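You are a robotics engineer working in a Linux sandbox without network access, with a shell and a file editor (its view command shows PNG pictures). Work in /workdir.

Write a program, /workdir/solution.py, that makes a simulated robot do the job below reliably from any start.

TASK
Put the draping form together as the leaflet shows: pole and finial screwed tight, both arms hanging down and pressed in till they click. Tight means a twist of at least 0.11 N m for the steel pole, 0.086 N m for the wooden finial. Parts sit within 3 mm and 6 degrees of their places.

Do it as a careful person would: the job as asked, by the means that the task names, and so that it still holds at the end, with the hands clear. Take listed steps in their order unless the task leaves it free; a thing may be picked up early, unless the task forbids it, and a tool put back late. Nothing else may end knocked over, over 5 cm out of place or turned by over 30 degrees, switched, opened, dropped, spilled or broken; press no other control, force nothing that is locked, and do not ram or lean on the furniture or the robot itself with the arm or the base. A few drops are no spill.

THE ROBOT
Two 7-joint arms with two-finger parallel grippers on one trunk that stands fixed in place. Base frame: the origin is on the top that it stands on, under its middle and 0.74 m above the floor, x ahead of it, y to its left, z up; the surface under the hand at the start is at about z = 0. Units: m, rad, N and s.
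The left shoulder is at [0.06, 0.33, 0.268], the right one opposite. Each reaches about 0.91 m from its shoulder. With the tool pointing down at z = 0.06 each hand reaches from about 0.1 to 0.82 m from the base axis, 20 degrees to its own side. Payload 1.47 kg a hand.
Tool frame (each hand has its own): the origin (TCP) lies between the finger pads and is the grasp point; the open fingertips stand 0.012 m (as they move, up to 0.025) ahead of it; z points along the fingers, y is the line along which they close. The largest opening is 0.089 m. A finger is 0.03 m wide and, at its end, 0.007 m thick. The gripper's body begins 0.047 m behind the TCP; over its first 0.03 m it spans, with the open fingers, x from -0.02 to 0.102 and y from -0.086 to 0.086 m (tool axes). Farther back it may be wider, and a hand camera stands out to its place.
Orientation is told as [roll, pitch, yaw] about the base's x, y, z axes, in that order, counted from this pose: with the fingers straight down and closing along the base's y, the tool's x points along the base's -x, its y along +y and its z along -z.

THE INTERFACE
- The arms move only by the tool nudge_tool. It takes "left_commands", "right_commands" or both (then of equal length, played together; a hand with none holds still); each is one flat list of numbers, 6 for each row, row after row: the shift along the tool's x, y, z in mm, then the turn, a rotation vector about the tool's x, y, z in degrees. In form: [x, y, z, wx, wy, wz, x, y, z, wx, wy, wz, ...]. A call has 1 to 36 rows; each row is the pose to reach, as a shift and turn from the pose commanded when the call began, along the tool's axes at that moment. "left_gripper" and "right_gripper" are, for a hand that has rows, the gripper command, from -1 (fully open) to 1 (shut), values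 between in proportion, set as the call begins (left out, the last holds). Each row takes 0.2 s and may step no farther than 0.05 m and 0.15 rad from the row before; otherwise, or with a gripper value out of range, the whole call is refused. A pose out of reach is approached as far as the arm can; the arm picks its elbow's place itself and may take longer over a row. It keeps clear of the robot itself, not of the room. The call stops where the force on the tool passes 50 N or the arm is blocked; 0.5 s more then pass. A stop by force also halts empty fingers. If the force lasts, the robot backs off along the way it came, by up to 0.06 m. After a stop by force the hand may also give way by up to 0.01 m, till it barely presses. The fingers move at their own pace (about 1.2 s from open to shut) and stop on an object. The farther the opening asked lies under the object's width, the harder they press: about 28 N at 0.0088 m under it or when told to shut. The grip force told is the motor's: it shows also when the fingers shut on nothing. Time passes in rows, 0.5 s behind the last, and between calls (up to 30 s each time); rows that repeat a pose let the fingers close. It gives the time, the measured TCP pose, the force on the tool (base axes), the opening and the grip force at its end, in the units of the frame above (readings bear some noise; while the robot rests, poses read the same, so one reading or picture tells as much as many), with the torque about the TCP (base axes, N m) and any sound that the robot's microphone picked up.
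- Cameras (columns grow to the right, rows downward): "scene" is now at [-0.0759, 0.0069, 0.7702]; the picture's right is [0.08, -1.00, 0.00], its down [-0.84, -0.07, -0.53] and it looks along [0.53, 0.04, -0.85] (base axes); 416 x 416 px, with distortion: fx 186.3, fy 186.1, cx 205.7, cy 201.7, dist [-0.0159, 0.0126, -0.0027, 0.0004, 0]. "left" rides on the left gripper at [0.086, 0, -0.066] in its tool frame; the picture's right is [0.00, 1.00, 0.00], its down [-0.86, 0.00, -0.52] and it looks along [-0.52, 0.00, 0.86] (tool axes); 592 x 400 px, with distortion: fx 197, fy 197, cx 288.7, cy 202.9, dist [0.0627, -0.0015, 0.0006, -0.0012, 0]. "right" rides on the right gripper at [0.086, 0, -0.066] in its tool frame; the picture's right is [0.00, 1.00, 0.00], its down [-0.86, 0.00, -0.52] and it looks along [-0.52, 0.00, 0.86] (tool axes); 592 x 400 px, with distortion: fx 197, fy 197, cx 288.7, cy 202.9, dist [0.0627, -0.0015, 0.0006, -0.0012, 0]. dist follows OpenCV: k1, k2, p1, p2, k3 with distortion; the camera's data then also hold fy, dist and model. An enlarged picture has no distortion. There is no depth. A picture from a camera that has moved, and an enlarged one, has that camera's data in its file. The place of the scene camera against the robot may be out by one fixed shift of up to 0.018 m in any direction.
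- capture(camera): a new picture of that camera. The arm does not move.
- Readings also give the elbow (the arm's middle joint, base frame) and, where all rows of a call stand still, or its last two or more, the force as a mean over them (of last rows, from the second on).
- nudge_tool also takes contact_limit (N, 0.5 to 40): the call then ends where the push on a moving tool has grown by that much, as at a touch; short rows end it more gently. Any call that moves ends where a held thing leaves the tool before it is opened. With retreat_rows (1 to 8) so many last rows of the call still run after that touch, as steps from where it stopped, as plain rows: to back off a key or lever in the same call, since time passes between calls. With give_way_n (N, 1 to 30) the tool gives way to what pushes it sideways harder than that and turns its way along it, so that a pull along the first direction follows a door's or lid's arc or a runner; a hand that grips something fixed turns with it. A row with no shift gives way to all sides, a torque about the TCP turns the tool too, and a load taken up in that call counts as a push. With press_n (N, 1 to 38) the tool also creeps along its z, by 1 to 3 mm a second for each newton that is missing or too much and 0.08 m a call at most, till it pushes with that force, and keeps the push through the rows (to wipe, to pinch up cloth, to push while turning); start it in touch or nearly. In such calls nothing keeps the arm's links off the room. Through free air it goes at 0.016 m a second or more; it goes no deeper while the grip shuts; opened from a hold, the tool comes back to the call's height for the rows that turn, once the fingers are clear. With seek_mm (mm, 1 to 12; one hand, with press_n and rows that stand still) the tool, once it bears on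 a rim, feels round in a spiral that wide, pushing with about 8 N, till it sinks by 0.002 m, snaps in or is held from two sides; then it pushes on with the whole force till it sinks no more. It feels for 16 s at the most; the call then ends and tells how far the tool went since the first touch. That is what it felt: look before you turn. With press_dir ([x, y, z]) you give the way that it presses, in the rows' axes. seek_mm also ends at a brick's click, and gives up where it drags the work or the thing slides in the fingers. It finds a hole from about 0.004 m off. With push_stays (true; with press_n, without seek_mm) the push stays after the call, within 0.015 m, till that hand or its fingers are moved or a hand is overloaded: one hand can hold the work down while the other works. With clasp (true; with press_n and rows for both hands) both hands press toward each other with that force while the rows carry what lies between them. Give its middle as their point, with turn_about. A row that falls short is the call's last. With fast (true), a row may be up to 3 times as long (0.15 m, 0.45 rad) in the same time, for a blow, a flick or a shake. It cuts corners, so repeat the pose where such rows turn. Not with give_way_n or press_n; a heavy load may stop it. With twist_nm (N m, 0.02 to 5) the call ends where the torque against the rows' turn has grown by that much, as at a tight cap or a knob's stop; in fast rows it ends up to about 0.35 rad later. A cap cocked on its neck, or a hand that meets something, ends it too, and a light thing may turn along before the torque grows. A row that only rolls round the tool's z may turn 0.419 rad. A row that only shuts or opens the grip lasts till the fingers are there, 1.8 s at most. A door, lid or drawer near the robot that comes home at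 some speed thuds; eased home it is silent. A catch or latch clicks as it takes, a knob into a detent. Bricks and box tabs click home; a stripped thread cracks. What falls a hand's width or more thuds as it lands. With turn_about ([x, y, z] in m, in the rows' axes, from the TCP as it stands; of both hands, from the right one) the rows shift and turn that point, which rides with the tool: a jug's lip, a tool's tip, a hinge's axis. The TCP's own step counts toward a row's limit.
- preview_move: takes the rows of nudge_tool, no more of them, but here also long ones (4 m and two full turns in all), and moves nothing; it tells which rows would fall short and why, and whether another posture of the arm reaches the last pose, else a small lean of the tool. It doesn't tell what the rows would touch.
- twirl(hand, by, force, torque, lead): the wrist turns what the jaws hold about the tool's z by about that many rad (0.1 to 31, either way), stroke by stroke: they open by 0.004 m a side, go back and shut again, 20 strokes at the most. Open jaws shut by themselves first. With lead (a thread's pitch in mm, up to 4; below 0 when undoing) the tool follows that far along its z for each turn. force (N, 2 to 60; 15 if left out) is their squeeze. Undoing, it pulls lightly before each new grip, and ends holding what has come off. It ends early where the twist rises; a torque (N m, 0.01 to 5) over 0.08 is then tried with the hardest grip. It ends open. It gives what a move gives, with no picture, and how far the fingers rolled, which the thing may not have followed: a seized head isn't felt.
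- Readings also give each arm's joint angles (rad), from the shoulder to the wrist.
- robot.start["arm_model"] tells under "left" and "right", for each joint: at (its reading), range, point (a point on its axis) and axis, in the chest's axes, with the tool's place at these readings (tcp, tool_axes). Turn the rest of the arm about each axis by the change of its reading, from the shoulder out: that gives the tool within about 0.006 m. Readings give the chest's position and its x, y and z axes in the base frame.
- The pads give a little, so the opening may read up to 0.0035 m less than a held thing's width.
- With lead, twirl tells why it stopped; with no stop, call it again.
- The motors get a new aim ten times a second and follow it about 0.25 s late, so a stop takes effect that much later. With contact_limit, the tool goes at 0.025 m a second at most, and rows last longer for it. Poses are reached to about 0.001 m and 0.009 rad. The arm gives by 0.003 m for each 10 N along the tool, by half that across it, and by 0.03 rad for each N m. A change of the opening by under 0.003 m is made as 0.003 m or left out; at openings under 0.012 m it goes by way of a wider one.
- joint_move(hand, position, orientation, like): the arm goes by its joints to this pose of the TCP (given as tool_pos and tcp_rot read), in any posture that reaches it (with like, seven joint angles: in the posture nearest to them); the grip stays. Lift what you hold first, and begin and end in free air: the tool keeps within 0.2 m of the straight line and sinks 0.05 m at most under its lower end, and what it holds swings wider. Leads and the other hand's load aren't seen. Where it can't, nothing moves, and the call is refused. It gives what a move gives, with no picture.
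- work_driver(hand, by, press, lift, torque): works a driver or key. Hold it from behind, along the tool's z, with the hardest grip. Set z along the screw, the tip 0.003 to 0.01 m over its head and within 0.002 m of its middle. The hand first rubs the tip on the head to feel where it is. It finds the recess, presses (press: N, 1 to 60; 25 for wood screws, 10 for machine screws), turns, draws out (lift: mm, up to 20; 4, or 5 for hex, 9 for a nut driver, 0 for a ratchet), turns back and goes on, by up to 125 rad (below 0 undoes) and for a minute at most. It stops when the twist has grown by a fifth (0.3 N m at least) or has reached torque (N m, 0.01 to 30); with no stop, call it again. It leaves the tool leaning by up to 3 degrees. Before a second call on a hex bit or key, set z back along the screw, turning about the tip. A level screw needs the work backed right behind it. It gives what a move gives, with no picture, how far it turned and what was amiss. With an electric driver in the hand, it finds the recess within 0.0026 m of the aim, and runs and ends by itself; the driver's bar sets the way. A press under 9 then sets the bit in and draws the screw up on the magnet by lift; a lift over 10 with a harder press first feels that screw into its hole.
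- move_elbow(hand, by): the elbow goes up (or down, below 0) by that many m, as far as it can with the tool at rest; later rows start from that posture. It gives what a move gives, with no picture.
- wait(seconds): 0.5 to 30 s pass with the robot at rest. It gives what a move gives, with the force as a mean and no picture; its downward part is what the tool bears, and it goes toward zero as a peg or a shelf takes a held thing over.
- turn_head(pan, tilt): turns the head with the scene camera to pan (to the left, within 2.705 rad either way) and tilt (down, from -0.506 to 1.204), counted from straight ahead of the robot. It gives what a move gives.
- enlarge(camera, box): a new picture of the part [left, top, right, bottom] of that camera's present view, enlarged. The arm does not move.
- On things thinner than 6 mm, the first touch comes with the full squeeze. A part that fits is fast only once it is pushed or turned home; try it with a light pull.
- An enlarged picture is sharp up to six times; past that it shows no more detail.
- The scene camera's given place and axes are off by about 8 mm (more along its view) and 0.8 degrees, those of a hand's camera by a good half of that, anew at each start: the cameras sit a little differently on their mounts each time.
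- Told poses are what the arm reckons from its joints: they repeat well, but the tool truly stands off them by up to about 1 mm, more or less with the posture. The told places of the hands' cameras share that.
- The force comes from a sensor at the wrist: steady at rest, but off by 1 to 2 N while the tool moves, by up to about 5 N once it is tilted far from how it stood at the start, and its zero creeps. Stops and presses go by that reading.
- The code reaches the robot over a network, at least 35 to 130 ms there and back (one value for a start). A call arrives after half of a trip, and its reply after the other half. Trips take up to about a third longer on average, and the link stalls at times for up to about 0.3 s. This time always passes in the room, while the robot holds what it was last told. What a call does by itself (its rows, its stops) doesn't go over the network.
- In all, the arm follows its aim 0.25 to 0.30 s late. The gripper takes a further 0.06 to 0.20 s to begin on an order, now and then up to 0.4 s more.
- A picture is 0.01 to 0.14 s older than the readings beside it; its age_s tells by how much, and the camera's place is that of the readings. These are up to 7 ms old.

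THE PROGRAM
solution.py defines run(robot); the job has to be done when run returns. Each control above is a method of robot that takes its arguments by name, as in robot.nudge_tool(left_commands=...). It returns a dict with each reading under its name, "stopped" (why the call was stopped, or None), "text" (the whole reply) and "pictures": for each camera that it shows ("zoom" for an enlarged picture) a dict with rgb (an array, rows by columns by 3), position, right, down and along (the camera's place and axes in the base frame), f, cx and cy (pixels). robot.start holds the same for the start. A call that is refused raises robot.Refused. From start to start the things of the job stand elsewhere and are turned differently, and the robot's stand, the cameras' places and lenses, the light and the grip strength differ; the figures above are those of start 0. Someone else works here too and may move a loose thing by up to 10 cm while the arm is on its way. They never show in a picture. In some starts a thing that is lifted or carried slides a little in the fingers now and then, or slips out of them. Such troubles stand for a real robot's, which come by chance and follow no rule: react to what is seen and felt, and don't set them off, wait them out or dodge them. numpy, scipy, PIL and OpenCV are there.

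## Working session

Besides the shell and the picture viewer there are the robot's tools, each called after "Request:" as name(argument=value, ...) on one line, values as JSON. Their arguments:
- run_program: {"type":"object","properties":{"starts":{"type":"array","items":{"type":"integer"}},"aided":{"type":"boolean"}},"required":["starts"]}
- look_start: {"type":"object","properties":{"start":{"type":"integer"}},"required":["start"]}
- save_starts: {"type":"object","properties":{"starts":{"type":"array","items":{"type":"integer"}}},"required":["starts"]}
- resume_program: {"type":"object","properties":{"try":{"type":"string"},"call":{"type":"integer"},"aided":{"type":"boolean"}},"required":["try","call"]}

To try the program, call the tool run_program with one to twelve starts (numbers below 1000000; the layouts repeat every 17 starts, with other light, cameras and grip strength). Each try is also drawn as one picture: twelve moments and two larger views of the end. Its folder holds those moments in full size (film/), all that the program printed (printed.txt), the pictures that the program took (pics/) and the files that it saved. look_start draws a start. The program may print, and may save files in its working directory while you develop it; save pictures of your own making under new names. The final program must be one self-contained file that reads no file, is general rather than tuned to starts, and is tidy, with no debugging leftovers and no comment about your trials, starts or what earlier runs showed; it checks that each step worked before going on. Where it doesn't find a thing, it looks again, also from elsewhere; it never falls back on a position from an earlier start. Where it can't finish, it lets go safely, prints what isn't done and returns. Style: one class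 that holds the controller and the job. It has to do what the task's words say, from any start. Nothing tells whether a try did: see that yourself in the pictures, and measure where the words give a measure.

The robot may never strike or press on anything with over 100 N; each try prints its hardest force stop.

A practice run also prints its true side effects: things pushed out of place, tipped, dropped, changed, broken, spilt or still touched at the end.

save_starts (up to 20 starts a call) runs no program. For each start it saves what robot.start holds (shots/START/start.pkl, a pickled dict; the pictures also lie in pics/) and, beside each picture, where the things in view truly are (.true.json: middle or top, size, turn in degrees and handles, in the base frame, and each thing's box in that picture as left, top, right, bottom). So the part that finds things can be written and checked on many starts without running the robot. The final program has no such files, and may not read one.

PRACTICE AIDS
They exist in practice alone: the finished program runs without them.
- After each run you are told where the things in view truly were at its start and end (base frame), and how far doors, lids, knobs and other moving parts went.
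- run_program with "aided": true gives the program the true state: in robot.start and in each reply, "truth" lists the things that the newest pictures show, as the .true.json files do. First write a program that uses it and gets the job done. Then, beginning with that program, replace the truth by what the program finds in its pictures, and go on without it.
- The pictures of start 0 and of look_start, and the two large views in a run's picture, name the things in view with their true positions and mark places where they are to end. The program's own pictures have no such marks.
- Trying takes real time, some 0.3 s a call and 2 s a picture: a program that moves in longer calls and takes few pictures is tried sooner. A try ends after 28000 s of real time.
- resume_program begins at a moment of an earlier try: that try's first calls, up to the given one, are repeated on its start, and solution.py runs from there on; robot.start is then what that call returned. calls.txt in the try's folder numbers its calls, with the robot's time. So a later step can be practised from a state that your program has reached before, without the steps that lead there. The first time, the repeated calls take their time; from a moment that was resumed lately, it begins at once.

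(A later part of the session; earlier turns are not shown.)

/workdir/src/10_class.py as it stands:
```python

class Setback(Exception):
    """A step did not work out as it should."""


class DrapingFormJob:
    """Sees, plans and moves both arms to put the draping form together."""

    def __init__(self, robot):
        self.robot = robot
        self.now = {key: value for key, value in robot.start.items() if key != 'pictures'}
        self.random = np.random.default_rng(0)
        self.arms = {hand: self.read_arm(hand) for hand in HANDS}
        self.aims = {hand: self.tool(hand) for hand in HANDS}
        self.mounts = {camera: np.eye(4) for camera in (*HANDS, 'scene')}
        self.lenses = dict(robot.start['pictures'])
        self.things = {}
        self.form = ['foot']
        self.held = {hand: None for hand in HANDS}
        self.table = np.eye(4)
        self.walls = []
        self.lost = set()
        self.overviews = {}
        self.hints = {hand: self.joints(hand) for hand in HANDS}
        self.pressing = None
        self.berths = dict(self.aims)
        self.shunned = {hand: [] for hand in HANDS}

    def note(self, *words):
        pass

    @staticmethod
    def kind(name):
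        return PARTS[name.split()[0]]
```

```bash
cd /workdir; cat src/00_head.py src/05_shapes.py src/07_parts.py src/10_class.py src/20_robot.py
```

```text
"""Puts the draping form together: pole, pincushion, cage, torso, neck plate, finial and both arms."""
from types import SimpleNamespace

import cv2
import numpy as np
from scipy import ndimage
from scipy.spatial.transform import Rotation

HANDS = ('left', 'right')
OTHER = {'left': 'right', 'right': 'left'}
X, Y, Z = np.eye(3)
DEG = np.pi / 180
MM = 1e-3
FULL_OPENING = 0.089
PLAY = 0.012


# Poses are 4 x 4 matrices; lengths are in metres and angles in radians.

def unit(vector):
    vector = np.asarray(vector, float)
    return vector / np.maximum(np.linalg.norm(vector, axis=-1, keepdims=True), 1e-12)


def shift(*offset):
    pose = np.eye(4)
    pose[:3, 3] = offset[0] if len(offset) == 1 else offset
    return pose


def turn(rotation_vector):
    pose = np.eye(4)
    pose[:3, :3] = Rotation.from_rotvec(np.array(rotation_vector, float)).as_matrix()
    return pose


def frame(origin, z_axis, y_hint):
    """The pose with this origin and z axis whose y axis lies nearest to the hint."""
    pose = shift(origin)
    pose[:3, 2] = unit(z_axis)
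    pose[:3, 0] = unit(np.cross(y_hint, pose[:3, 2]))
    pose[:3, 1] = np.cross(pose[:3, 2], pose[:3, 0])
    return pose


def inverse(pose):
    return np.linalg.inv(pose)


def place(pose, points):
    return np.asarray(points, float) @ pose[:3, :3].T + pose[:3, 3]


def rotation_vector(pose):
    return Rotation.from_matrix(pose[..., :3, :3]).as_rotvec()


def heading(angle):
    return np.array([np.cos(angle), np.sin(angle), 0.0])


def bearing(vector):
    return float(np.arctan2(vector[1], vector[0]))


def roll_pitch_yaw(pose):
    yaw = bearing(pose[:3, 0])
    rest = turn(-Z * yaw) @ pose
    return [bearing((rest[1, 1], -rest[1, 2])), bearing((rest[0, 0], -rest[2, 0])), yaw]


def angle_between(first, second):
    return float(np.arccos(np.clip(unit(first) @ unit(second), -1, 1)))


def blend(first, second, share):
    """The pose that share of the straight way from the first pose to the second."""
    step = inverse(first) @ second
    return first @ shift(step[:3, 3] * share) @ turn(rotation_vector(step) * share)


def cylinder(low, high, radius, pose=np.eye(4)):
    """A solid for collision checks: its pose, half sizes and the rounding of its upright edges."""
    return pose @ shift(0, 0, (low + high) / 2), (0, 0, (high - low) / 2), radius


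def box(low, high, pose=np.eye(4)):
    low, high = np.array(low, float), np.array(high, float)
    return pose @ shift((low + high) / 2), tuple((high - low) / 2), 0


def fingertip_reach(opening):
    """How far the fingertips stand ahead of the TCP; they swing forward as they close."""
    return 0.012 + 0.055 * (np.sqrt(1 - ((opening / 2 - 0.009) / 0.055) ** 2) - 0.764)


FINGERS_DOWN = np.diag([-1.0, 1.0, -1.0, 1.0])
HAND_CAMERA = frame((0.086, 0, -0.066), (-0.5183, 0, 0.8552), (-0.8552, 0, -0.5183))

# The right arm as balls (link, x, y, z, radius), stretched upward and counted from its shoulder.
ARM_BALLS = np.array([
    (0, 0, 0, -.24, .064), (0, 0, 0, -.16, .052), (1, 0, 0, -.08, .052), (1, 0, 0, 0, .06), (1, 0, .05, 0, .055),
    (2, 0, .097, 0, .058), (2, 0, .097, .06, .052), (2, 0, .095, .125, .056), (2, 0, .05, .135, .048),
    (2, 0, 0, .15, .052), (3, .005, 0, .22, .05), (3, .0525, 0, .293, .058), (4, .0525, -.075, .293, .056),
    (4, .015, -.08, .345, .05), (4, -.025, -.07, .39, .053), (4, -.025, 0, .41, .052), (5, -.025, 0, .47, .048),
    (5, -.025, -.005, .525, .048), (5, -.025, -.05, .575, .04), (5, -.025, -.06, .6355, .042),
    (6, -.025, 0, .6355, .047), (6, -.065, 0, .655, .05), (6, -.101, 0, .635, .047), (6, -.101, 0, .69, .045)])

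# The gripper's body, camera and fittings as balls (x, y, z, radius) in the tool frame.
HAND_BALLS = np.array(
    [(0, y, -.067, .027) for y in (-.028, 0, .028)] + [(0, y, -.098, .033) for y in (-.022, .022)]
    + [(0, y, -.132, .038) for y in (-.014, .014)] + [(0, y, -.165, .04) for y in (-.012, .012)]
    + [(.091, 0, -.08, .019), (.07, 0, -.096, .011), (.05, 0, -.11, .012)]
    + [(-.044, y, z, .015) for y in (-.008, .008) for z in (-.088, -.107)])

# The post that carries the head.
POST = [cylinder(0, .09, .055), box((-.16, -.036, .08), (.062, .036, .11)),
        box((-.018, -.018, 0), (.018, .018, .66), shift(0, 0, .1) @ turn(-Y * 13.5 * DEG)),
        box((-.22, -.08, .68), (-.04, .08, .86))]



def loft(rings, crease=30 * DEG):
    """A skin over closed rings of points: its triangles, and its edges with the normals on either side."""
    rings = np.asarray(rings, float)
    after = np.roll(rings, -1, axis=1)
    normals = unit(np.cross(after[1:] - rings[:-1], rings[1:] - after[:-1]))
    triangles = np.concatenate([np.stack([rings[:-1], after[:-1], after[1:]], 2),
                                np.stack([rings[:-1], after[1:], rings[1:]], 2)]).reshape(-1, 3, 3)
    edges = np.concatenate([np.stack([rings[1:-1], after[1:-1], normals[:-1], normals[1:]], 2),
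                            np.stack([rings[:-1], rings[1:], np.roll(normals, 1, axis=1), normals], 2)]).reshape(-1, 4, 3)
    return SimpleNamespace(triangles=triangles, edges=edges,
                           sharp=(edges[:, 2] * edges[:, 3]).sum(axis=1) < np.cos(crease))


def lathe(profile, pose=np.eye(4), sides=32, crease=30 * DEG):
    """A turned shape from (radius, height) pairs in mm, listed from the bottom outward and up."""
    angles = np.arange(sides) * 2 * np.pi / sides
    return loft([place(pose, np.c_[radius * np.cos(angles), radius * np.sin(angles), np.full(sides, height)] * MM)
                 for radius, height in profile], crease)


def slab(low, high, pose=np.eye(4)):
    """A box between two corners given in mm."""
    corners = np.array([(low[0], low[1]), (high[0], low[1]), (high[0], high[1]), (low[0], high[1])], float)
    middle = np.tile(corners.mean(axis=0), (4, 1))
    return loft([place(pose, np.c_[ring, np.full(4, height)] * MM)
                 for ring, height in ((middle, low[2]), (corners, low[2]), (corners, high[2]), (middle, high[2]))])


def joined(*skins):
    return SimpleNamespace(**{field: np.concatenate([getattr(skin, field) for skin in skins])
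                              for field in ('triangles', 'edges', 'sharp')})

def moved(skin, pose):
    edges = np.concatenate([place(pose, skin.edges[:, :2]), skin.edges[:, 2:] @ pose[:3, :3].T], axis=1)
    return SimpleNamespace(triangles=place(pose, skin.triangles), edges=edges, sharp=skin.sharp)


def rod(start, end, radius):
    start, end = np.array(start, float), np.array(end, float)
    length = np.linalg.norm(end - start)
    return lathe([(radius, 0), (radius, length)], frame(start * MM, end - start, (.3, 1, 0)), sides=6, crease=np.pi)


def hoop(radius, height, across, upward, sides=32):
    angles = np.arange(10) * np.pi / 4
    return lathe(np.c_[radius + across * np.cos(angles), height + upward * np.sin(angles)], sides=sides, crease=np.pi)


def torso_body():
    """The torso's skin: oval sections with the bust on the side of -y."""
    angles = np.arange(36) * np.pi / 18
    rings = []
    for z, width, depth in (
            (0, 0, 0), (0, 55.8, 39.4), (20, 57.7, 40.7), (40, 54.2, 37.9), (60, 48.1, 33.3), (85, 39.8, 27.1),
            (100, 40.1, 27.8), (120, 44.5, 31), (131, 46.9, 32.6), (142, 48.8, 34.2), (153, 50.2, 34.9),
            (165, 51.7, 32.9), (185, 52.3, 26.4), (200, 50.8, 21.5), (209, 39, 18.6), (215, 24.6, 18.4),
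            (221, 18, 17.9), (230, 17.3, 17.3), (245.3, 17, 17), (245.3, 0, 0)):
        x, y = width * np.cos(angles), depth * np.sin(angles)
        bust = 12.6 * np.exp(-((np.abs(x) - 20.2) / 14.75) ** 2 - ((z - 142.7) / 17.55) ** 2)
        rings.append(np.c_[x, y - bust * (y < 0), np.full(len(x), z)] * MM)
    return loft(rings, 50 * DEG)


def circle_of_balls(count, distance, height, radius):
    return [(*(distance * heading(2 * np.pi * index / count) + height * Z), radius) for index in range(count)]


def part(skins, solids, balls=(), colour='steel', grain=3, rests=(np.eye(4),), period=360):
    """A thing: its looks, its solids for keeping clear of it, and balls round it for when it is carried.

    The grain is how finely it is searched for, in mm. It can come to rest in the attitudes of rests, and
    upright it looks the same again after a turn by the period, in degrees."""
    skin = joined(*skins)
    points = np.unique(skin.triangles.reshape(-1, 3).round(4), axis=0)
    first, second, third = skin.triangles.transpose(1, 0, 2)
    areas = np.linalg.norm(np.cross(second - first, third - first), axis=1)
    random = np.random.default_rng(0)
    chosen = skin.triangles[random.choice(len(areas), 48, p=areas / areas.sum())]
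    middle = (points.min(axis=0) + points.max(axis=0)) / 2
    return SimpleNamespace(
        skin=skin, solids=solids, balls=balls, colour=colour, grain=grain * MM, rests=rests, period=period * DEG,
        points=points, middle=middle, radius=np.linalg.norm(points - middle, axis=1).max(),
        samples=np.einsum('nk,nka->na', random.dirichlet((1, 1, 1), 48), chosen))


def tipped(*angles):
    return [turn(Y * angle * DEG) for angle in angles]


# Colours as the logarithms of red over green, blue over green and green, less those of the table; and their spreads.
COLOURS = {
    'table': ((0, 0, -.1), (.055, .035, .45)), 'linen': ((.21, -.28, .1), (.11, .06, .45)),
    'paper': ((.21, -.14, .35), (.055, .04, .3)), 'wood': ((.47, -.36, -.55), (.12, .14, .55)),
    'brass': ((.44, -1.15, -.1), (.14, .28, .7)), 'velvet': ((1.05, 0, -.85), (.25, .13, .5)),
    'iron': ((.15, -.1, -1), (.07, .06, .4)), 'steel': ((.1, -.06, -.4), (.1, .07, .7))}

TABLE_SIZE = np.array([1.4, 0.85])
LEAN = shift(0, -.0965, .007) @ turn(-X * 30 * DEG)
SOCKETS = [turn(Z * side) @ frame((.064, 0, .186), -X, Y) for side in (0, np.pi)]
LIMB = shift(0, 0, -.0129) @ turn(Y * 86.8 * DEG)
PARTS = {
    'foot': part(
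        [lathe([(0, 0), (69.5, 0), (69.5, 6.5), (46.3, 13.6), (20.6, 18.4), (18.3, 22.2), (15.1, 29.7), (0, 29.7)],
               sides=48, crease=50 * DEG), lathe([(4, 29.7), (4, 39), (3, 42.5), (0, 42.5)], sides=16, crease=50 * DEG)],
        [cylinder(0, .012, .07), cylinder(0, .018, .05), cylinder(0, .043, .02)], colour='iron', grain=5, period=0),
    'pole': part(
        [lathe([(0, 0), (12.4, 0), (12.4, 15), (7.5, 15), (7.5, 124.5), (5, 124.5), (5, 202.8), (3.5, 205.3), (0, 205.3)],
               sides=24, crease=50 * DEG)],
        [cylinder(0, .015, .0125), cylinder(0, .125, .0075), cylinder(0, .206, .005)],
        [(0, 0, .01, .014)] + [(0, 0, z, .009) for z in np.arange(.035, .2, .02)], rests=tipped(0, 92.3), period=0),
    'ring': part(
        [lathe([(9, 7), (9, 0), (27.1, 0), (27.1, 7), (9, 7)]), hoop(18.1, 13.4, 9.4, 10.9)],
        [cylinder(0, .024, .0275)], circle_of_balls(8, .016, .012, .013), 'velvet', rests=tipped(0, 180), period=0),
    'cage': part(
        [lathe([(5.6, 70), (5.6, 62.2), (12.1, 62.2), (12.1, 78), (6.8, 78), (5.6, 76.8), (5.6, 70)], sides=24, crease=40 * DEG),
         hoop(46.6, 57.5, 2, 2), hoop(56.8, 1.9, 2, 2)]
        + [rod(inner * heading(angle) + high * Z, outer * heading(angle) + low * Z, 1.9)
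           for angle in np.arange(6) * np.pi / 3 for inner, high, outer, low in ((11, 66.2, 46.6, 57.5), (46.6, 57.5, 56.8, 1.9))],
        [cylinder(0, .03, .059), cylinder(0, .062, .053), cylinder(0, .078, .0125)],
        circle_of_balls(10, .041, .014, .02) + circle_of_balls(8, .033, .046, .02), period=60),
    'plate': part(
        [lathe([(3.5, 4), (3.5, 0), (18.6, 0), (16.5, 8.3), (15.8, 9), (4.1, 9), (3.5, 8.4), (3.5, 4)], crease=35 * DEG)],
        [cylinder(0, .009, .0187)], circle_of_balls(6, .012, .005, .008), 'brass', 2, tipped(0, 180), 0),
    'finial': part(
        [lathe([(3.4, 8), (3.4, 1), (4.1, 0), (9, 0), (9.6, .6), (7, 10.1), (12, 16), (13.55, 23.1), (11.6, 31.1),
                (7, 35.5), (3.85, 38.6), (2, 41.3), (0, 41.8)], crease=42 * DEG)],
        [cylinder(0, .042, .007), cylinder(0, .01, .0096), cylinder(.014, .034, .0136)],
        [(0, 0, .006, .011), (0, 0, .025, .017)], 'wood', 2, tipped(0, 80, 133), 0),
    'torso': part(
        [torso_body(), lathe([(2.9, 245.3), (2.9, 260.5), (1.6, 262), (0, 262)], sides=12, crease=60 * DEG)]
        + [lathe([(0, 8), (4.25, 8), (4.25, 1), (5, 0), (13.6, 0), (14.2, 2), (16.5, 8), (16.5, 22)], socket) for socket in SOCKETS],
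        [(shift(0, 0, .03), (.017, 0, .03), .041), (shift(0, 0, .09), (.014, 0, .03), .033),
         (shift(0, -.005, .145), (.014, 0, .027), .041), (shift(0, 0, .191), (.042, 0, .02), .028),
         cylinder(.2, .246, .0185), cylinder(.24, .262, .003)],
        [(x, 0, z, radius) for side in (-1, 1) for x, z, radius in (
            (side * .02, .04, .042), (side * .012, .09, .033), (side * .015, .14, .045), (side * .04, .187, .03))]
        + [(0, 0, .232, .023)] + [(1.7 * x, y, z, r) for x, y, z, r in circle_of_balls(8, .024, .014, .018)],
        'linen', 6),
    'arm': part(
        [lathe([(0, -169), (6.85, -169), (9.6, -130), (10.75, -105), (10.5, -85), (12.05, -45), (13.2, -15), (13.4, 2),
                (12.8, 5.5), (11.5, 9), (7.9, 13.2), (4.3, 15.2), (0, 15.9)], LIMB, sides=24, crease=50 * DEG),
         lathe([(10.8, -4.1), (10.8, 0), (4, 0), (4, 7.7), (2.8, 9.1), (0, 9.1)], sides=20, crease=50 * DEG)],
        [cylinder(-.085, .016, .0133, LIMB), cylinder(-.169, -.085, .011, LIMB), cylinder(-.004, .009, .006)],
        [(*place(LIMB, (0, 0, z)), .014) for z in np.linspace(-.16, .003, 9)] + [(0, 0, .003, .008)], 'linen', 5,
        [turn(Y * -2.1 * DEG) @ turn(X * roll * DEG) @ turn(Y * 3.2 * DEG) for roll in (-30, 30)]),
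    'block': part([slab((-60, -35, 0), (60, 35, 16))], [box((-.06, -.035, 0), (.06, .035, .0145)),
                                                       box((-.04, -.01, 0), (.045, .01, .03))], colour='wood', grain=4, period=180),
    'leaflet': part([slab((-210, 0, 0), (210, 4, 297), LEAN), slab((-210, -90, 0), (210, 96, 3))],
                    [box((-.215, -.008, -.01), (.215, .02, .3), LEAN), box((-.215, -.02, 0), (.215, .1, .13))],
                    colour='paper', grain=14),
    'outline': SimpleNamespace(solids=[cylinder(0, .39, .072), cylinder(0, .47, .02)]),
}
THINGS = ('foot', 'leaflet', 'torso', 'block', 'pole', 'cage', 'ring', 'finial', 'plate', 'arm 1', 'arm 2')
ORDER = ('pole', 'ring', 'cage', 'torso', 'plate', 'finial', 'arm 1', 'arm 2')
TOP_HEAVY = ('pole', 'torso')
VANTAGES = (('scene', None), ('left', (.2, .08, 0)), ('left', (.25, .32, 0)), ('left', (.45, .1, 0)),
            ('right', (.2, -.15, 0)), ('right', (.45, -.25, 0)))

# Where a part that lies on its side is held to tip it up: height along its axis, width, and depth behind the fingertips.
TIPPING = {'finial': (.023, .027, .006), 'pole': (.08, .015, .005)}


AROUND = np.arange(24) * np.pi / 12


def grip(height, width, depth, tilt=0, aside=0, turns=AROUND, penalty=0, at=np.eye(4)):
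    """Ways to hold a thing, from all the sides in turns, at a point that lies depth behind the fingertips.

    The hand leans by tilt, camera up if that is positive; aside moves the point along the pads to their lower edge."""
< truncated lines 292-549 >
...ame, (pose @ local, half, rounding)) for local, half, rounding in self.kind(name).solids]
        return SimpleNamespace(names=np.array([name for name, _ in solids]),
                               inward=np.array([inverse(solid[0])[:3] for _, solid in solids], np.float32),
                               halves=np.array([solid[1] for _, solid in solids], np.float32),
                               roundings=np.array([solid[2] for _, solid in solids], np.float32))

    @staticmethod
    def distances(points, scenery):
        """The distance of each point from each solid, below zero inside."""
        flat = np.asarray(points, np.float32).reshape(-1, 3)
        x, y, z = (np.abs(flat @ scenery.inward[:, axis, :3].T + scenery.inward[:, axis, 3]) - scenery.halves[:, axis]
                   for axis in range(3))
        side = np.sqrt(np.maximum(x, 0) ** 2 + np.maximum(y, 0) ** 2) + np.minimum(np.maximum(x, y), 0)
        side -= scenery.roundings
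        outside = np.sqrt(np.maximum(side, 0) ** 2 + np.maximum(z, 0) ** 2)
        return (outside + np.minimum(np.maximum(side, z), 0)).reshape(*np.shape(points)[:-1], -1)

    def situation(self, hand, opening=None, load='as now', touching=(), things=None, other='as now'):
        """What a hand has to keep clear of. Its fingers and load may touch the things named in touching.

        Other gives the balls of the other arm; None stands for as much of it as cannot get out of the way."""
        load = self.held[hand] if isinstance(load, str) else load
        balls, working = self.hand_balls(self.opening(hand) if opening is None else opening, load)
        scenery = self.scenery(things)
        return SimpleNamespace(
            hand=hand, balls=balls, working=working, scenery=scenery, close=bool(touching),
            allowed=100 * np.outer(working, np.isin(scenery.names, touching)).astype(np.float32),
            other=self.standing_balls(OTHER[hand]) if isinstance(other, str) else other or self.column(OTHER[hand]),
            meeting='hand' in touching, tall=any(name in TOP_HEAVY for name in (*touching[:1], *(load or ())[:1])))

    def column(self, hand):
        """The balls round the part of an arm that stays where it is."""
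        return self.arms[hand].balls[:4], ARM_BALLS[:4, 4]

    def hand_room(self, situation, tools):
        """The room that the gripper alone has to spare at each of these poses."""
        balls = situation.balls
        centres = np.einsum('nab,sb->nsa', tools[:, :3, :3], balls[:, :3]) + tools[:, None, :3, 3]
        room = (self.distances(centres, situation.scenery) + situation.allowed).min(axis=2)
        gaps = self.gaps(centres, situation.other[0]) - situation.other[1]
        room = np.minimum(room, gaps.min(axis=2) + 100 * situation.working * situation.meeting - 0.004)
        return (room - balls[:, 3]).min(axis=1) - (0.002 if situation.close else 0.02)

    @staticmethod
    def gaps(first, second):
        square = (first ** 2).sum(-1)[..., None] + (second ** 2).sum(-1)[..., None, :]
        return np.sqrt(np.maximum(square - 2 * first @ np.swapaxes(second, -1, -2), 0))

    def room(self, situation, postures):
        """The room that the whole arm has to spare in each posture, beyond its safety margins."""
        if len(postures) > 200:
            return np.concatenate([self.room(situation, postures[start:start + 200])
                                   for start in range(0, len(postures), 200)])
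        centres, radii, link = self.arm_balls(situation.hand, postures, situation.balls)
        moving = np.flatnonzero((link >= 2) & (link < 8))
        room = self.distances(centres[:, moving], situation.scenery).min(axis=2) - 0.02
        gaps = self.gaps(centres[:, moving], situation.other[0]) - situation.other[1]
        room = np.minimum(room, gaps.min(axis=2) - 0.025)
        room = (room - radii[moving]).min(axis=1)
        inner = np.flatnonzero(link <= 5)
        apart = (link[:, None] - link[inner] >= 3) & ((link[:, None] > 5) | (link[inner] <= 1) | (link[:, None] == 5))
        margin = np.where((link[:, None] == 8) & (link[inner] == 5), 0.005, 0.02)
        own = self.gaps(centres, centres[:, inner]) - radii[:, None] - radii[inner] - margin
        tools = self.links(situation.hand, postures)[:, 8]
        return np.minimum.reduce([room, own[:, apart].min(axis=1), self.hand_room(situation, tools)])

    # ---- Planning ----

    def rate(self, hand, tracks, situations, tries=14):
        """Finds the best posture for each track, a row of tool poses with one situation for each.

        Gives the postures at the first pose and their costs, which are infinite where no posture can follow."""
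        tracks = np.array(tracks)
        best, costs = np.zeros((max(len(tracks), 1), 7)), np.full(max(len(tracks), 1), np.inf)
        if not len(tracks):
            return best, costs
        rooms = np.min([self.hand_room(situation, tracks[:, index]) for index, situation in enumerate(situations)], 0)
        owner = np.flatnonzero(rooms > 0)
        if not len(owner):
            return best, costs
        tries = max(tries, 3 * tries // len(owner))
        postures, owner = self.seeds(hand, tracks[owner, 0], tries).reshape(-1, 7), np.repeat(owner, tries)
        first, worst = None, np.zeros(len(owner))
        limits = self.arms[hand].limits
        for index, situation in enumerate(situations):
            moved, fine, freedom = self.solve(hand, tracks[owner, index], postures, 15 if index else 40)
            if index:
                fine &= np.abs(moved - postures).max(axis=1) < 0.9
            room = np.full(len(owner), -1.0)
            if fine.any():
                room[fine] = self.room(situation, moved[fine])
            slack = np.minimum(moved - limits[:, 0], limits[:, 1] - moved).min(axis=1)
            worst = np.maximum(worst, 2 * np.maximum(1 - room / 0.03, 0) ** 2 + 6 * np.maximum(0.6 - slack, 0)
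                               + 60 * np.maximum(0.07 - freedom, 0) + np.maximum(np.abs(moved[:, 2]) - 1, 0)
                               + 1.5 * (moved[:, 5] < 0))
            keep = (room > 0) & (freedom > 0.02) & ~(situation.tall & (moved[:, 5] < 0.3))
            first = (moved if first is None else first)[keep]
            postures, owner, worst = moved[keep], owner[keep], worst[keep]
            if not len(owner):
                return best, costs
        total = worst + 0.15 * np.abs(first - self.joints(hand)) @ (1.5, 1.5, 1.5, 1, 1, 1, 0.5)
        for posture in self.shunned[hand]:
            total += 1.5 * (np.abs(postures - posture)[:, :6].max(axis=1) < 0.5)
        for index in np.argsort(-total):
            best[owner[index]], costs[owner[index]] = first[index], total[index]
        return best, costs

    def lean(self, hand, postures):
        """For each posture, the turn that would bring a load upright that must not swing in the fingers."""
        if self.held[hand] is None or self.held[hand][0] not in TOP_HEAVY or self.load_pose(hand)[2, 2] < 0.9:
            return np.zeros((len(postures), 3))
        up = self.links(hand, postures)[:, 8, :3, :3] @ self.held[hand][1][:3, 2]
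        return unit(np.cross(up, Z)) * np.arccos(np.clip(up[:, 2:], -1, 1))

    def levelled(self, hand, postures):
        """The nearest postures in which such a load hangs upright."""
        lean = self.lean(hand, postures)
        if not lean.any():
            return postures
        tools = self.links(hand, postures)[:, 8]
        tools[:, :3, :3] = Rotation.from_rotvec(lean).as_matrix() @ tools[:, :3, :3]
        return self.solve(hand, tools, postures, 6)[0]

    def find_path(self, situation, start, goal):
        """A free way through joint space, as a short list of postures; empty if there is none."""
        weights = np.array([0.7, 0.7, 0.55, 0.55, 0.35, 0.35, 0.15])
        ends = np.minimum(self.room(situation, np.array([start, goal])), 0) - 1e-4
        limits = self.arms[situation.hand].limits + (0.2, -0.2)

        def free_part(first, second):
            count = int(np.linalg.norm((second - first) * weights) / 0.015) + 2
            postures = self.levelled(situation.hand, first + np.linspace(0, 1, count)[1:, None] * (second - first))
            least = sum(end * (np.linalg.norm((postures - posture) * weights, axis=1) < 0.12)
                        for end, posture in zip(ends, (start, goal)))
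            blocked = np.flatnonzero((self.room(situation, postures) < least)
                                     | (np.abs(np.diff(postures, axis=0, prepend=[first])).max(axis=1) > 0.5)
                                     | (np.linalg.norm(self.lean(situation.hand, postures), axis=1) > 0.1))
            return postures[:max(blocked[0] - 1, 0)] if len(blocked) else postures, not len(blocked)

        def trace(tree, index):
            return [] if index < 0 else trace(tree, tree[index][1]) + [tree[index][0]]

        def grow(tree, target, longest):
            lengths = np.linalg.norm((np.array([node for node, _ in tree]) - target) * weights, axis=1)
            near = int(lengths.argmin())
            share = min(1, longest / max(lengths[near], 1e-9))
            postures, whole = free_part(tree[near][0], tree[near][0] + share * (target - tree[near][0]))
            if len(postures):
                tree.append((postures[-1], near))
            return len(postures) > 0, whole and share == 1

        if free_part(start, goal)[1]:
            return [start, goal]
        trees = [(start, -1)], [(goal, -1)]
        for attempt in range(500):
            target = start + self.random.uniform() * (goal - start) + self.random.normal(0, 0.5 + attempt / 200, 7)
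            tree, opposite = trees[attempt % 2], trees[1 - attempt % 2]
            if grow(tree, np.clip(target, *limits.T), 0.35)[0] and grow(opposite, tree[-1][0], 9)[1]:
                break
        else:
            return []
        path = trace(trees[0], len(trees[0]) - 1) + trace(trees[1], len(trees[1]) - 1)[::-1][1:]
        for _ in range(2):
            inner = [first + share * (second - first) for first, second in zip(path, path[1:]) for share in (0, 1 / 3, 2 / 3)]
            dense = [path[0], *self.levelled(situation.hand, np.array(inner[1:])), path[-1]]
            path, index = [dense[0]], 0
            while index < len(dense) - 1:
                index = next((far for far in range(len(dense) - 1, index + 1, -1)
                              if free_part(dense[index], dense[far])[1]), index + 1)
                path.append(dense[index])
            path.reverse()
        return path

    def legs(self, hand, first, second):
        """Splits a joint move until the tool stays near the straight line, and its load upright, in each piece."""
        postures = first + np.linspace(0, 1, 13)[:, None] * (second - first)
        points = self.links(hand, postures)[:, 8, :3, 3]
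        stray = np.linalg.norm(points - np.linspace(points[0], points[-1], 13), axis=1).max()
        sink = min(points[0, 2], points[-1, 2]) - points[:, 2].min()
        lean = np.linalg.norm(self.lean(hand, postures), axis=1)
        span = np.abs(second - first).max()
        if span < 0.15 or (stray < 0.1 and sink < 0.025 and span < 1.6 and lean.max() < max(lean[0], lean[-1]) + 0.05):
            return [second]
        middle = self.levelled(hand, postures[6:7])[0]
        return self.legs(hand, first, middle) + self.legs(hand, middle, second)

    def travel(self, hand, posture, goal=None):
        """Takes the arm round all obstacles to a posture; tells whether it got there."""
        for berth in (0.015, 0.04, 0, 0):
            situation = self.situation(hand)
            situation.scenery.roundings += berth
            path = self.find_path(situation, self.joints(hand), posture)
            stops = [stop for first, second in zip(path, path[1:]) for stop in self.legs(hand, first, second)]
            if stops and all(self.swing(hand, stop, goal if stop is stops[-1] else None) for stop in stops):
                return True
        return False

    def swing(self, hand, posture, pose=None):
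        """One joint move; tells whether the arm ended as planned."""
        pose = self.links(hand, posture[None])[0, 8] if pose is None else pose
        try:
            reply = self.call('joint_move', hand=hand, position=pose[:3, 3].tolist(), like=posture.tolist(),
                              orientation=roll_pitch_yaw(pose @ FINGERS_DOWN))
        except self.robot.Refused as refusal:
            self.note('REFUSED', refusal, self.joints(hand), posture)
            return False
        self.aim_at(hand, pose)
        self.berths[hand] = self.aims[hand].copy()
        planned, reached = (self.standing_balls(hand, angles)[0] for angles in (posture, None))
        if reply['stopped'] or np.abs(planned - reached).max() > 0.03: self.note('STRAYED', reply['stopped'], posture, self.joints(hand))
        if reply['stopped']:
            raise Setback(f'the {hand} arm was stopped on its way')
        return np.abs(planned - reached).max() < 0.03

    def go_to_best(self, hand, tracks, situations, penalties=0):
        """Travels to the first pose of the cheapest track that can be reached and gives its index, or None."""
        postures, costs = self.rate(hand, tracks, situations, 14 if len(tracks) > 60 else 28)
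        costs = costs + penalties
        self.note('  best', hand, len(costs), np.isfinite(costs).sum(), costs.min(), postures[costs.argmin()])
        for index in np.argsort(costs)[:5]:
            if np.isfinite(costs[index]) and self.travel(hand, postures[index], tracks[index][0]):
                return index
        return None

    def track_balls(self, hand, tracks, situations, penalties=0, tries=28):
        """The cost of following the cheapest of the tracks, and the balls of the arm all along it."""
        postures, costs = self.rate(hand, tracks, situations, tries)
        best = np.argmin(costs + penalties)
        if not np.isfinite(costs[best]):
            return np.inf, self.column(hand)
        self.hints[hand] = postures[best]
        postures = self.solve(hand, np.array(tracks[best]), np.tile(postures[best], (len(situations), 1)), 30)[0]
        centres, radii, _ = self.arm_balls(hand, postures, situations[-1].balls)
        return (costs + penalties)[best], (centres.reshape(-1, 3), np.tile(radii, len(postures)))

    def approach(self, hand, tracks, situations, penalties=0):
        """Like go_to_best, after the other hand has made way."""
        for situation in situations:
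            situation.other = self.column(OTHER[hand])
        cost, balls = self.track_balls(hand, tracks, situations, penalties)
        if not np.isfinite(cost):
            return None
        self.park(OTHER[hand], balls)
        for situation in situations:
            situation.other = self.standing_balls(OTHER[hand])
        return self.go_to_best(hand, tracks, situations, penalties)
```

```bash
cd /workdir; cat src/70_arms.py src/80_run.py
```

```text
    # ---- The arms ----

    def arm_grips(self, name):
        """Ways to pick a lying arm up from above, near its middle."""
        limb = self.things[name] @ LIMB
        return [grip(0, .023, .008, tilt, .003 * bool(tilt), [0, np.pi], abs(along + .075) * 30 + abs(tilt) / 20,
                     at=inverse(self.things[name]) @ shift(place(limb, (0, 0, along))) @ turn(Z * bearing(limb[:3, 2])))
                for along in (-.075, -.06, -.095, -.115) for tilt in (0, 20, -20)]

    def press_plan(self, hand, socket, hold, **changes):
        """The track that brings an arm, held at the pose hold in the tool frame, into a socket, and its situations."""
        seat = changes.get('things', self.things)['torso'] @ socket
        close = self.situation(hand, .048, ('arm', hold), self.form, **changes)
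        return (np.array([[seat @ shift(0, 0, -back) @ inverse(hold) for back in (0.07, 0.03, 0)]]),
                [self.situation(hand, .048, ('arm', hold), **changes), close, close])

    def plan_spin(self, presser, socket, holds, limit=np.inf):
        """The cost, the torso's spin and the index of the hold with which a hand can best press an arm in."""
        options, best = [], (limit, None, None)
        for angle in AROUND - np.pi:
            for index, (hold, penalty) in enumerate(holds):
                cost, balls = self.track_balls(presser, *self.press_plan(
                    presser, socket, hold, things=self.spun(angle), other=None), tries=8)
                options.append((cost + penalty + 0.7 * (abs(angle) > 0.01), angle, index, balls))
        for cost, angle, index, balls in sorted(options, key=lambda option: option[0])[:20]:
            if cost < best[0]:
                plan = self.hold_plan(OTHER[presser], GRIPS['neck'], things=self.spun(angle), other=balls)
                cost += (self.rate(OTHER[presser], *plan)[1] + self.penalties(GRIPS['neck'])).min()
                best = (cost, angle, index) if cost < best[0] else best
        self.note('  spin', presser, *best)
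        return best

    def plan_pressing(self, name, socket):
        """Chooses the hand that fetches an arm and then steadies the torso, the grips, and the torso's spin."""
        options, holds = self.pick_options(name, self.arm_grips(name)), [
            (inverse(grip.tools[0]), grip.penalty) for grip in GRIPS['shoulder']]
        best, choice = np.inf, None
        for giver in HANDS:
            for fetching, _, pick in [option for option in options if option[1] == giver][:1]:
                cost, angle, index = self.plan_spin(OTHER[giver], socket, holds, best - fetching)
                if angle is not None:
                    best, choice = fetching + cost, (giver, pick, GRIPS['shoulder'][index], angle)
        if choice is None:
            self.bring_near(name)
            raise Setback(f'no way was found to mount {name}')
        return choice

    def spin_torso(self, angle):
        """Turns the torso on its pole by the finial."""
        if not angle or abs(angle) < 0.01:
            return
        hand = self.reach_finial(angle)
        self.set_opening(hand, 0)
        self.glide(hand, self.aims[hand] @ turn(-Z * angle), rest=3)
        self.note('spun', angle / DEG, self.force(hand), np.array(self.now[hand + '_torque']))
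        self.things.update(self.spun(angle))
        self.leave_finial(hand)

    def meet(self, giver, grip):
        """Holds an arm out and brings the other hand behind its shoulder; tells whether both hands got there."""
        taker, hold, opening = OTHER[giver], self.held[giver][1], self.opening(OTHER[giver])
        self.park(taker)
        inward = -0.8 * np.sign(self.arms[giver].points[0, 1])
        tools = np.array([frame(spot, self.random.normal((0, inward, -0.4), 0.5), self.random.normal(size=3))
                          for spot in self.random.uniform((.25, -.35, .12), (.65, .35, .45), (500, 3))])
        giving = np.stack([tools, tools @ shift(0, 0, -.07)], axis=1)
        backs = np.array([grip.tools[0] @ shift(0, 0, -back) for back in (.07, .03, 0)])
        taking = (tools @ hold)[:, None] @ backs
        postures, costs = self.rate(giver, giving, [self.situation(giver, other=None)] * 2, tries=8)
        chosen = np.flatnonzero(np.isfinite(costs))
        costs[chosen] += self.rate(taker, taking[chosen], [self.situation(taker, opening, other=None)] * 3, tries=8)[1]
        costs += 4 * tools[:, 2, 3]
        self.note('  hand over', np.isfinite(costs).sum(), np.sort(costs)[:4])

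        def situations(**changes):
            return [self.situation(taker, **changes)] + [self.situation(taker, touching=['hand'], **changes)] * 2

        for index in np.argsort(costs)[:min(20, np.isfinite(costs).sum())]:
            if (np.isfinite(self.rate(taker, taking[[index]], situations(other=self.standing_balls(giver, postures[index])))[1][0])
                    and self.travel(giver, postures[index], tools[index])):
                self.rest(giver)
                self.look_at_load(giver)
                return self.go_to_best(taker, (self.load_pose(giver) @ backs)[None], situations()) is not None
        return False

    def hand_over(self, giver, grip):
        """Passes an arm to the other hand, which takes it by the shoulder from behind the peg."""
        taker, name, opening = OTHER[giver], self.held[giver][0], grip.width + 0.02
        self.set_opening(taker, opening)
        if not any(self.meet(giver, grip) for _ in range(3)):
            raise Setback(f'{name} cannot be handed over')
        grasp = self.load_pose(giver) @ grip.tools[0]
        self.glide(taker, grasp @ shift(0, 0, -.04), rest=1)
        seen = self.guess(name, self.load_pose(giver), (2, 2, 2, .5, .5, .5), pivot=self.load_pose(giver))
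        self.fit([self.zoom(taker, place(self.load_pose(giver), self.kind(name).points))], [seen], (20, 14, 8, 4, 2.5))
        self.note('taker sees', seen.score, seen.count, (seen.pose - self.load_pose(giver))[:3, 3] / MM)
        grasp = seen.pose @ grip.tools[0]
        reply = self.glide(taker, grasp, step=0.005, rest=1, contact_limit=4)
        self.steer(taker, (0, 0, 0), grasp[:3, 3])
        self.set_opening(taker, 0)
        self.note('taken over', reply['stopped'], self.opening(taker), self.force(taker), self.force(giver))
        if abs(self.opening(taker) - grip.width) > 0.005:
            raise Setback(f'the fingers did not close on the shoulder of {name} as they should')
        self.held[taker], self.held[giver] = (name, inverse(self.tool(taker)) @ seen.pose), None
        self.set_opening(giver, opening)
        self.glide(giver, self.aims[giver] @ shift(0, 0, -.07), rest=1)
        load = self.load_guess(taker)
        points = place(self.load_pose(taker), self.kind(name).points)
        self.fit([self.zoom(hand, points) for hand in HANDS], [load], (20, 14, 8, 4, 2.5))
        self.note('handed', load.score, load.count, (load.pose - self.held[taker][1])[:3, 3] / MM, rotation_vector(inverse(self.held[taker][1]) @ load.pose) / DEG)
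        self.held[taker] = name, load.pose

    def present(self, hand, socket, gap, aside=(0, 0)):
        """Brings the held arm's peg on to a socket's axis, with this gap between the shoulders."""
        goal, hold = self.things['torso'] @ socket @ shift(*aside, -gap), self.held[hand][1]
        if self.glide(hand, goal @ inverse(hold), step=0.01, rest=1, contact_limit=5)['stopped']:
            raise Setback('the arm met something on its way to the socket')
        self.steer(hand, place(hold, 0.009 * Z), place(goal, 0.009 * Z), 0.3 * MM)

    def watch_socket(self, hand, socket, views):
        """Takes a hand's camera to the side of a socket, well round from earlier views; tells whether it got there."""
        seat = self.things['torso'] @ socket
        target = place(seat, -0.005 * Z)
        lookouts = self.lookouts(target, (.15, .2, .26), np.array((5, 20, 35, 50, 65, 80)) * DEG, AROUND)
        sights = (lookouts @ HAND_CAMERA)[:, :3, 2] @ seat[:3, :3]
        penalties = 12 * np.linalg.norm((lookouts @ HAND_CAMERA)[:, :3, 3] - target, axis=1) + 2 * np.abs(sights[:, 2] - 0.35)
        for view in views:
            penalties += 6 * (unit(sights[:, :2]) @ unit(view.told[:3, 2] @ seat[:3, :2])) ** 2
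        aslant = (sights[:, 2] > 0.12) & (sights[:, 2] < 0.6)
        return self.move_camera(hand, target, 0.03, lookouts[aslant], self.form, penalties[aslant])

    def joint_view(self, hand, socket):
        """The other hand's picture of a socket and of the shoulder that this hand holds to it."""
        return self.zoom(OTHER[hand], [(self.things['torso'] @ socket)[:3, 3], place(self.load_pose(hand), -0.015 * Z)], 0.022)

    def line_up_peg(self, hand, socket):
        """Measures the held arm and its socket in the same pictures, which the other hand takes from two sides."""
        name, views = self.held[hand][0], []
        for gap in (0.018, 0.014):
            if self.watch_socket(OTHER[hand], socket, views):
                if not views:
                    self.look_at_torso(OTHER[hand])
                self.present(hand, socket, gap)
                views.append(self.joint_view(hand, socket))
                hold = self.held[hand][1]
                load = self.best_fit(views, [self.guess(name, hold @ shift(up * MM, 0, out * MM), (1.5, 1.5, 1.5, 1, 1, 2), hand, hold)
                                             for up in (0, 2, -2, 4, -4, 6) for out in (0, 2, -2)])
                upper = self.upper_guess((1, 1, 1, .8, .8, 1))
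                self.fit(views, [load, upper], (20, 14, 8, 4, 2.5))
                self.note('line up', load.score, load.count, upper.score, upper.count, place(inverse(self.things['torso'] @ socket) @ upper.pose @ socket, (0, 0, 0)) / MM, place(inverse(self.held[hand][1]) @ load.pose, (0, 0, 0)) / MM)
                if min(load.score, upper.score) < 0.35:
                    raise Setback(f'{name} cannot be lined up with its socket')
                self.move_upper(upper.pose)
                self.held[hand] = name, load.pose
        if not views:
            raise Setback(f'the socket for {name} cannot be seen')

    def enter_peg(self, hand, socket):
        """Slips the peg lightly into its socket, and sees whether it went in or pushed the torso aside."""
        for aside in np.array([(0, 0), (0, 2), (0, -2), (2, 0), (-2, 0)]) * MM:
            self.present(hand, socket, 0.013, aside)
            way = (self.things['torso'] @ socket)[:3, 2]
            self.slide(hand, 0.0095 * way, step=0.002, rest=1, contact_limit=2.5)
            guesses = [self.upper_guess((1, 1, .5, .5, .5, 1)) for _ in range(3)]
            for index, guess in enumerate(guesses):
                guess.pose = shift(0.003 * index * way) @ guess.pose
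            self.move_upper(self.best_fit([self.joint_view(hand, socket)], guesses).pose)
            self.note('entered', aside / MM, (inverse(self.things['torso'] @ socket) @ self.load_pose(hand))[:3, 3] / MM, np.array([g.score for g in guesses]), self.force(hand))
            if self.shoulder_gap(hand, socket) < 0.0068:
                return
            self.slide(hand, -0.006 * way)
        raise Setback(f'the peg of {self.held[hand][0]} did not go into its socket')

    def shoulder_gap(self, hand, socket):
        return -(inverse(self.things['torso'] @ socket) @ self.load_pose(hand))[2, 3]

    def squeeze(self, hand, seat, most):
        """Pushes along a socket's axis while the other hand pushes back, till the catch snaps; tells whether it did."""
        backer, way = OTHER[hand], seat[:3, 2]
        unloaded = {side: self.force(side) for side in HANDS}
        push = backing = 0.0
        snapped, gone = False, {side: np.zeros(3) for side in HANDS}
        pushes = []
        while not snapped and push < most and len(pushes) < 45 and not (len(pushes) > 5 and 8 < push < pushes[-5] + 1):
            steps = {hand: way * 0.9 * MM, backer: -way * np.clip(0.25 * (0.9 * push + 1.5 * (push > 2) - backing), -1, 1) * MM}
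            snapped = self.heard(self.slide_both(steps), 'snap', 'click')
            gone = {side: gone[side] + steps[side] for side in HANDS}
            push, backing = (unloaded[hand] - self.force(hand)) @ way, (self.force(backer) - unloaded[backer]) @ way
            pushes.append(push)
            self.note('  squeeze', push, backing, gone[hand] @ way / MM, gone[backer] @ way / MM, (self.force(hand) - unloaded[hand]) @ seat[:3, :3], snapped)
        for _ in range(4):
            if max(push, backing) > 2:
                self.slide_both({hand: -way * push * 0.25 * MM, backer: way * backing * 0.25 * MM})
                push, backing = (unloaded[hand] - self.force(hand)) @ way, (self.force(backer) - unloaded[backer]) @ way
                self.note('  relax', push, backing)
        return snapped

    @staticmethod
    def heard(reply, *sounds):
        return any(sound in line for line in reply['text'].splitlines() if line.startswith('heard') for sound in sounds)

    def mount_arm(self, name, socket):
        if name in self.form:
            return
        if self.holder(name) is None:
            self.inspect(name)
            self.pressing = giver, pick, _, angle = self.plan_pressing(name, socket)
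            self.spin_torso(angle)
            self.take(giver, name, pick)
        giver, _, grip, _ = self.pressing
        hand = OTHER[giver]
        if self.held[giver]:
            self.hand_over(giver, grip)
        if self.approach(hand, *self.press_plan(hand, socket, self.held[hand][1])) is None:
            self.spin_torso(self.plan_spin(hand, socket, [(self.held[hand][1], 0)])[1])
            raise Setback(f'{name} cannot be brought to its socket')
        self.rest(hand)
        self.look_at_load(hand)
        self.present(hand, socket, 0.035)
        self.line_up_peg(hand, socket)
        self.enter_peg(hand, socket)
        self.mark(name + '_offered')
        self.hold_torso(giver)
        self.press_arm(hand, socket)

    def press_arm(self, hand, socket):
        """Presses the arm in till it clicks, lets go, and sees that it hangs there."""
        name, backer = self.held[hand][0], OTHER[hand]
        snapped = self.squeeze(hand, self.things['torso'] @ socket, 39)
        self.note('pressed', snapped, self.shoulder_gap(hand, socket) / MM)
        if not snapped:
            self.slide(hand, -0.012 * (self.things['torso'] @ socket)[:3, 2], step=0.003, contact_limit=4)
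            raise Setback(f'{name} did not click')
        self.held[hand], self.things[name] = None, self.things['torso'] @ socket
        self.form.append(name)
        self.set_opening(hand, self.opening(hand) + 2 * PLAY)
        self.glide(hand, self.aims[hand] @ shift(0, 0, -.07), rest=1)
        self.release_torso(backer)
        self.look_at_torso(backer)
        arm = self.guess(name, self.things[name], (2, 2, 2, 1, 1, 2), pivot=self.things[name])
        self.fit([self.zoom(hand, place(self.things[name], self.kind(name).points))], [arm], (20, 14, 8, 4, 2.5))
        self.note('hangs', arm.score, arm.count, (inverse(self.things[name]) @ arm.pose)[:3, 3] / MM, rotation_vector(inverse(self.things[name]) @ arm.pose) / DEG)
        if arm.score < 0.3:
            self.form.remove(name)
            self.things[name] = self.fallen(name, self.things[name])
            raise Setback(f'{name} did not stay in its socket')

    # ---- The whole of it ----

    def back_off(self, hand):
        """Opens fingers that are shut on something they do not carry, and goes back to where the close work began."""
        self.aims[hand] = self.tool(hand)
        if self.held[hand] is None and self.opening(hand) > 0.003 and self.now[hand + '_finger_force'] > 5:
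            self.set_opening(hand, self.opening(hand) + PLAY)
        way = (self.berths[hand] - self.tool(hand))[:3, 3]
        if np.linalg.norm(way) > 0.003 and self.room(self.situation(hand), self.joints(hand)[None])[0] < 0:
            self.slide(hand, way, step=0.01, contact_limit=10)

    def empty_hands(self):
        for hand in HANDS:
            if self.held[hand]:
                self.put_down(hand, self.any_rest(self.held[hand][0]))

    def persist(self, label, step, attempts=9):
        """Tries a step till it works, each time after a new look round; tells whether it did."""
        self.shunned = {hand: [] for hand in HANDS}
        for attempt in range(attempts):
            try:
                if attempt:
                    for hand in HANDS:
                        self.back_off(hand)
                if attempt in (2, 4, 6):
                    self.empty_hands()
                if step != self.survey:
                    self.refresh()
                step()
                return True
            except Setback as setback:
                print(f'{label}: {setback}')
                self.note('SETBACK', label, setback)
                self.mark(f'setback_{self.stage}_{attempt}')
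        return False

    def work(self, first=0):
        steps = [('finding the parts', self.survey), ('making room', self.make_room),
                 ('screwing the pole on', self.screw_pole), ('tightening the pole', self.tighten_pole),
                 ('the pincushion', lambda: self.stack('ring')), ('the cage', lambda: self.stack('cage')),
                 ('making room', self.make_room), ('the torso', lambda: self.stack('torso')),
                 ('the neck plate', lambda: self.stack('plate')), ('the finial', self.screw_finial),
                 ('the first arm', lambda: self.mount_arm('arm 1', SOCKETS[0])),
                 ('the second arm', lambda: self.mount_arm('arm 2', SOCKETS[1]))]
        for index, (label, step) in list(enumerate(steps))[first:]:
            self.stage = index
            if not self.persist(label, step) and step != self.make_room:
                print('Not done: ' + ', '.join(label for label, _ in steps[index:]))
                break
            self.mark(f'step{index}')
        else:
            print('The draping form is put together.')
        self.withdraw()

    def withdraw(self):
        """Lets go of everything and takes both hands clear."""
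        for action in (lambda: [self.back_off(hand) for hand in HANDS], self.empty_hands, self.empty_hands,
                       lambda: [self.park(hand) for hand in HANDS]):
            try:
                action()
            except Setback as setback:
                print(f'withdrawing: {setback}')
```

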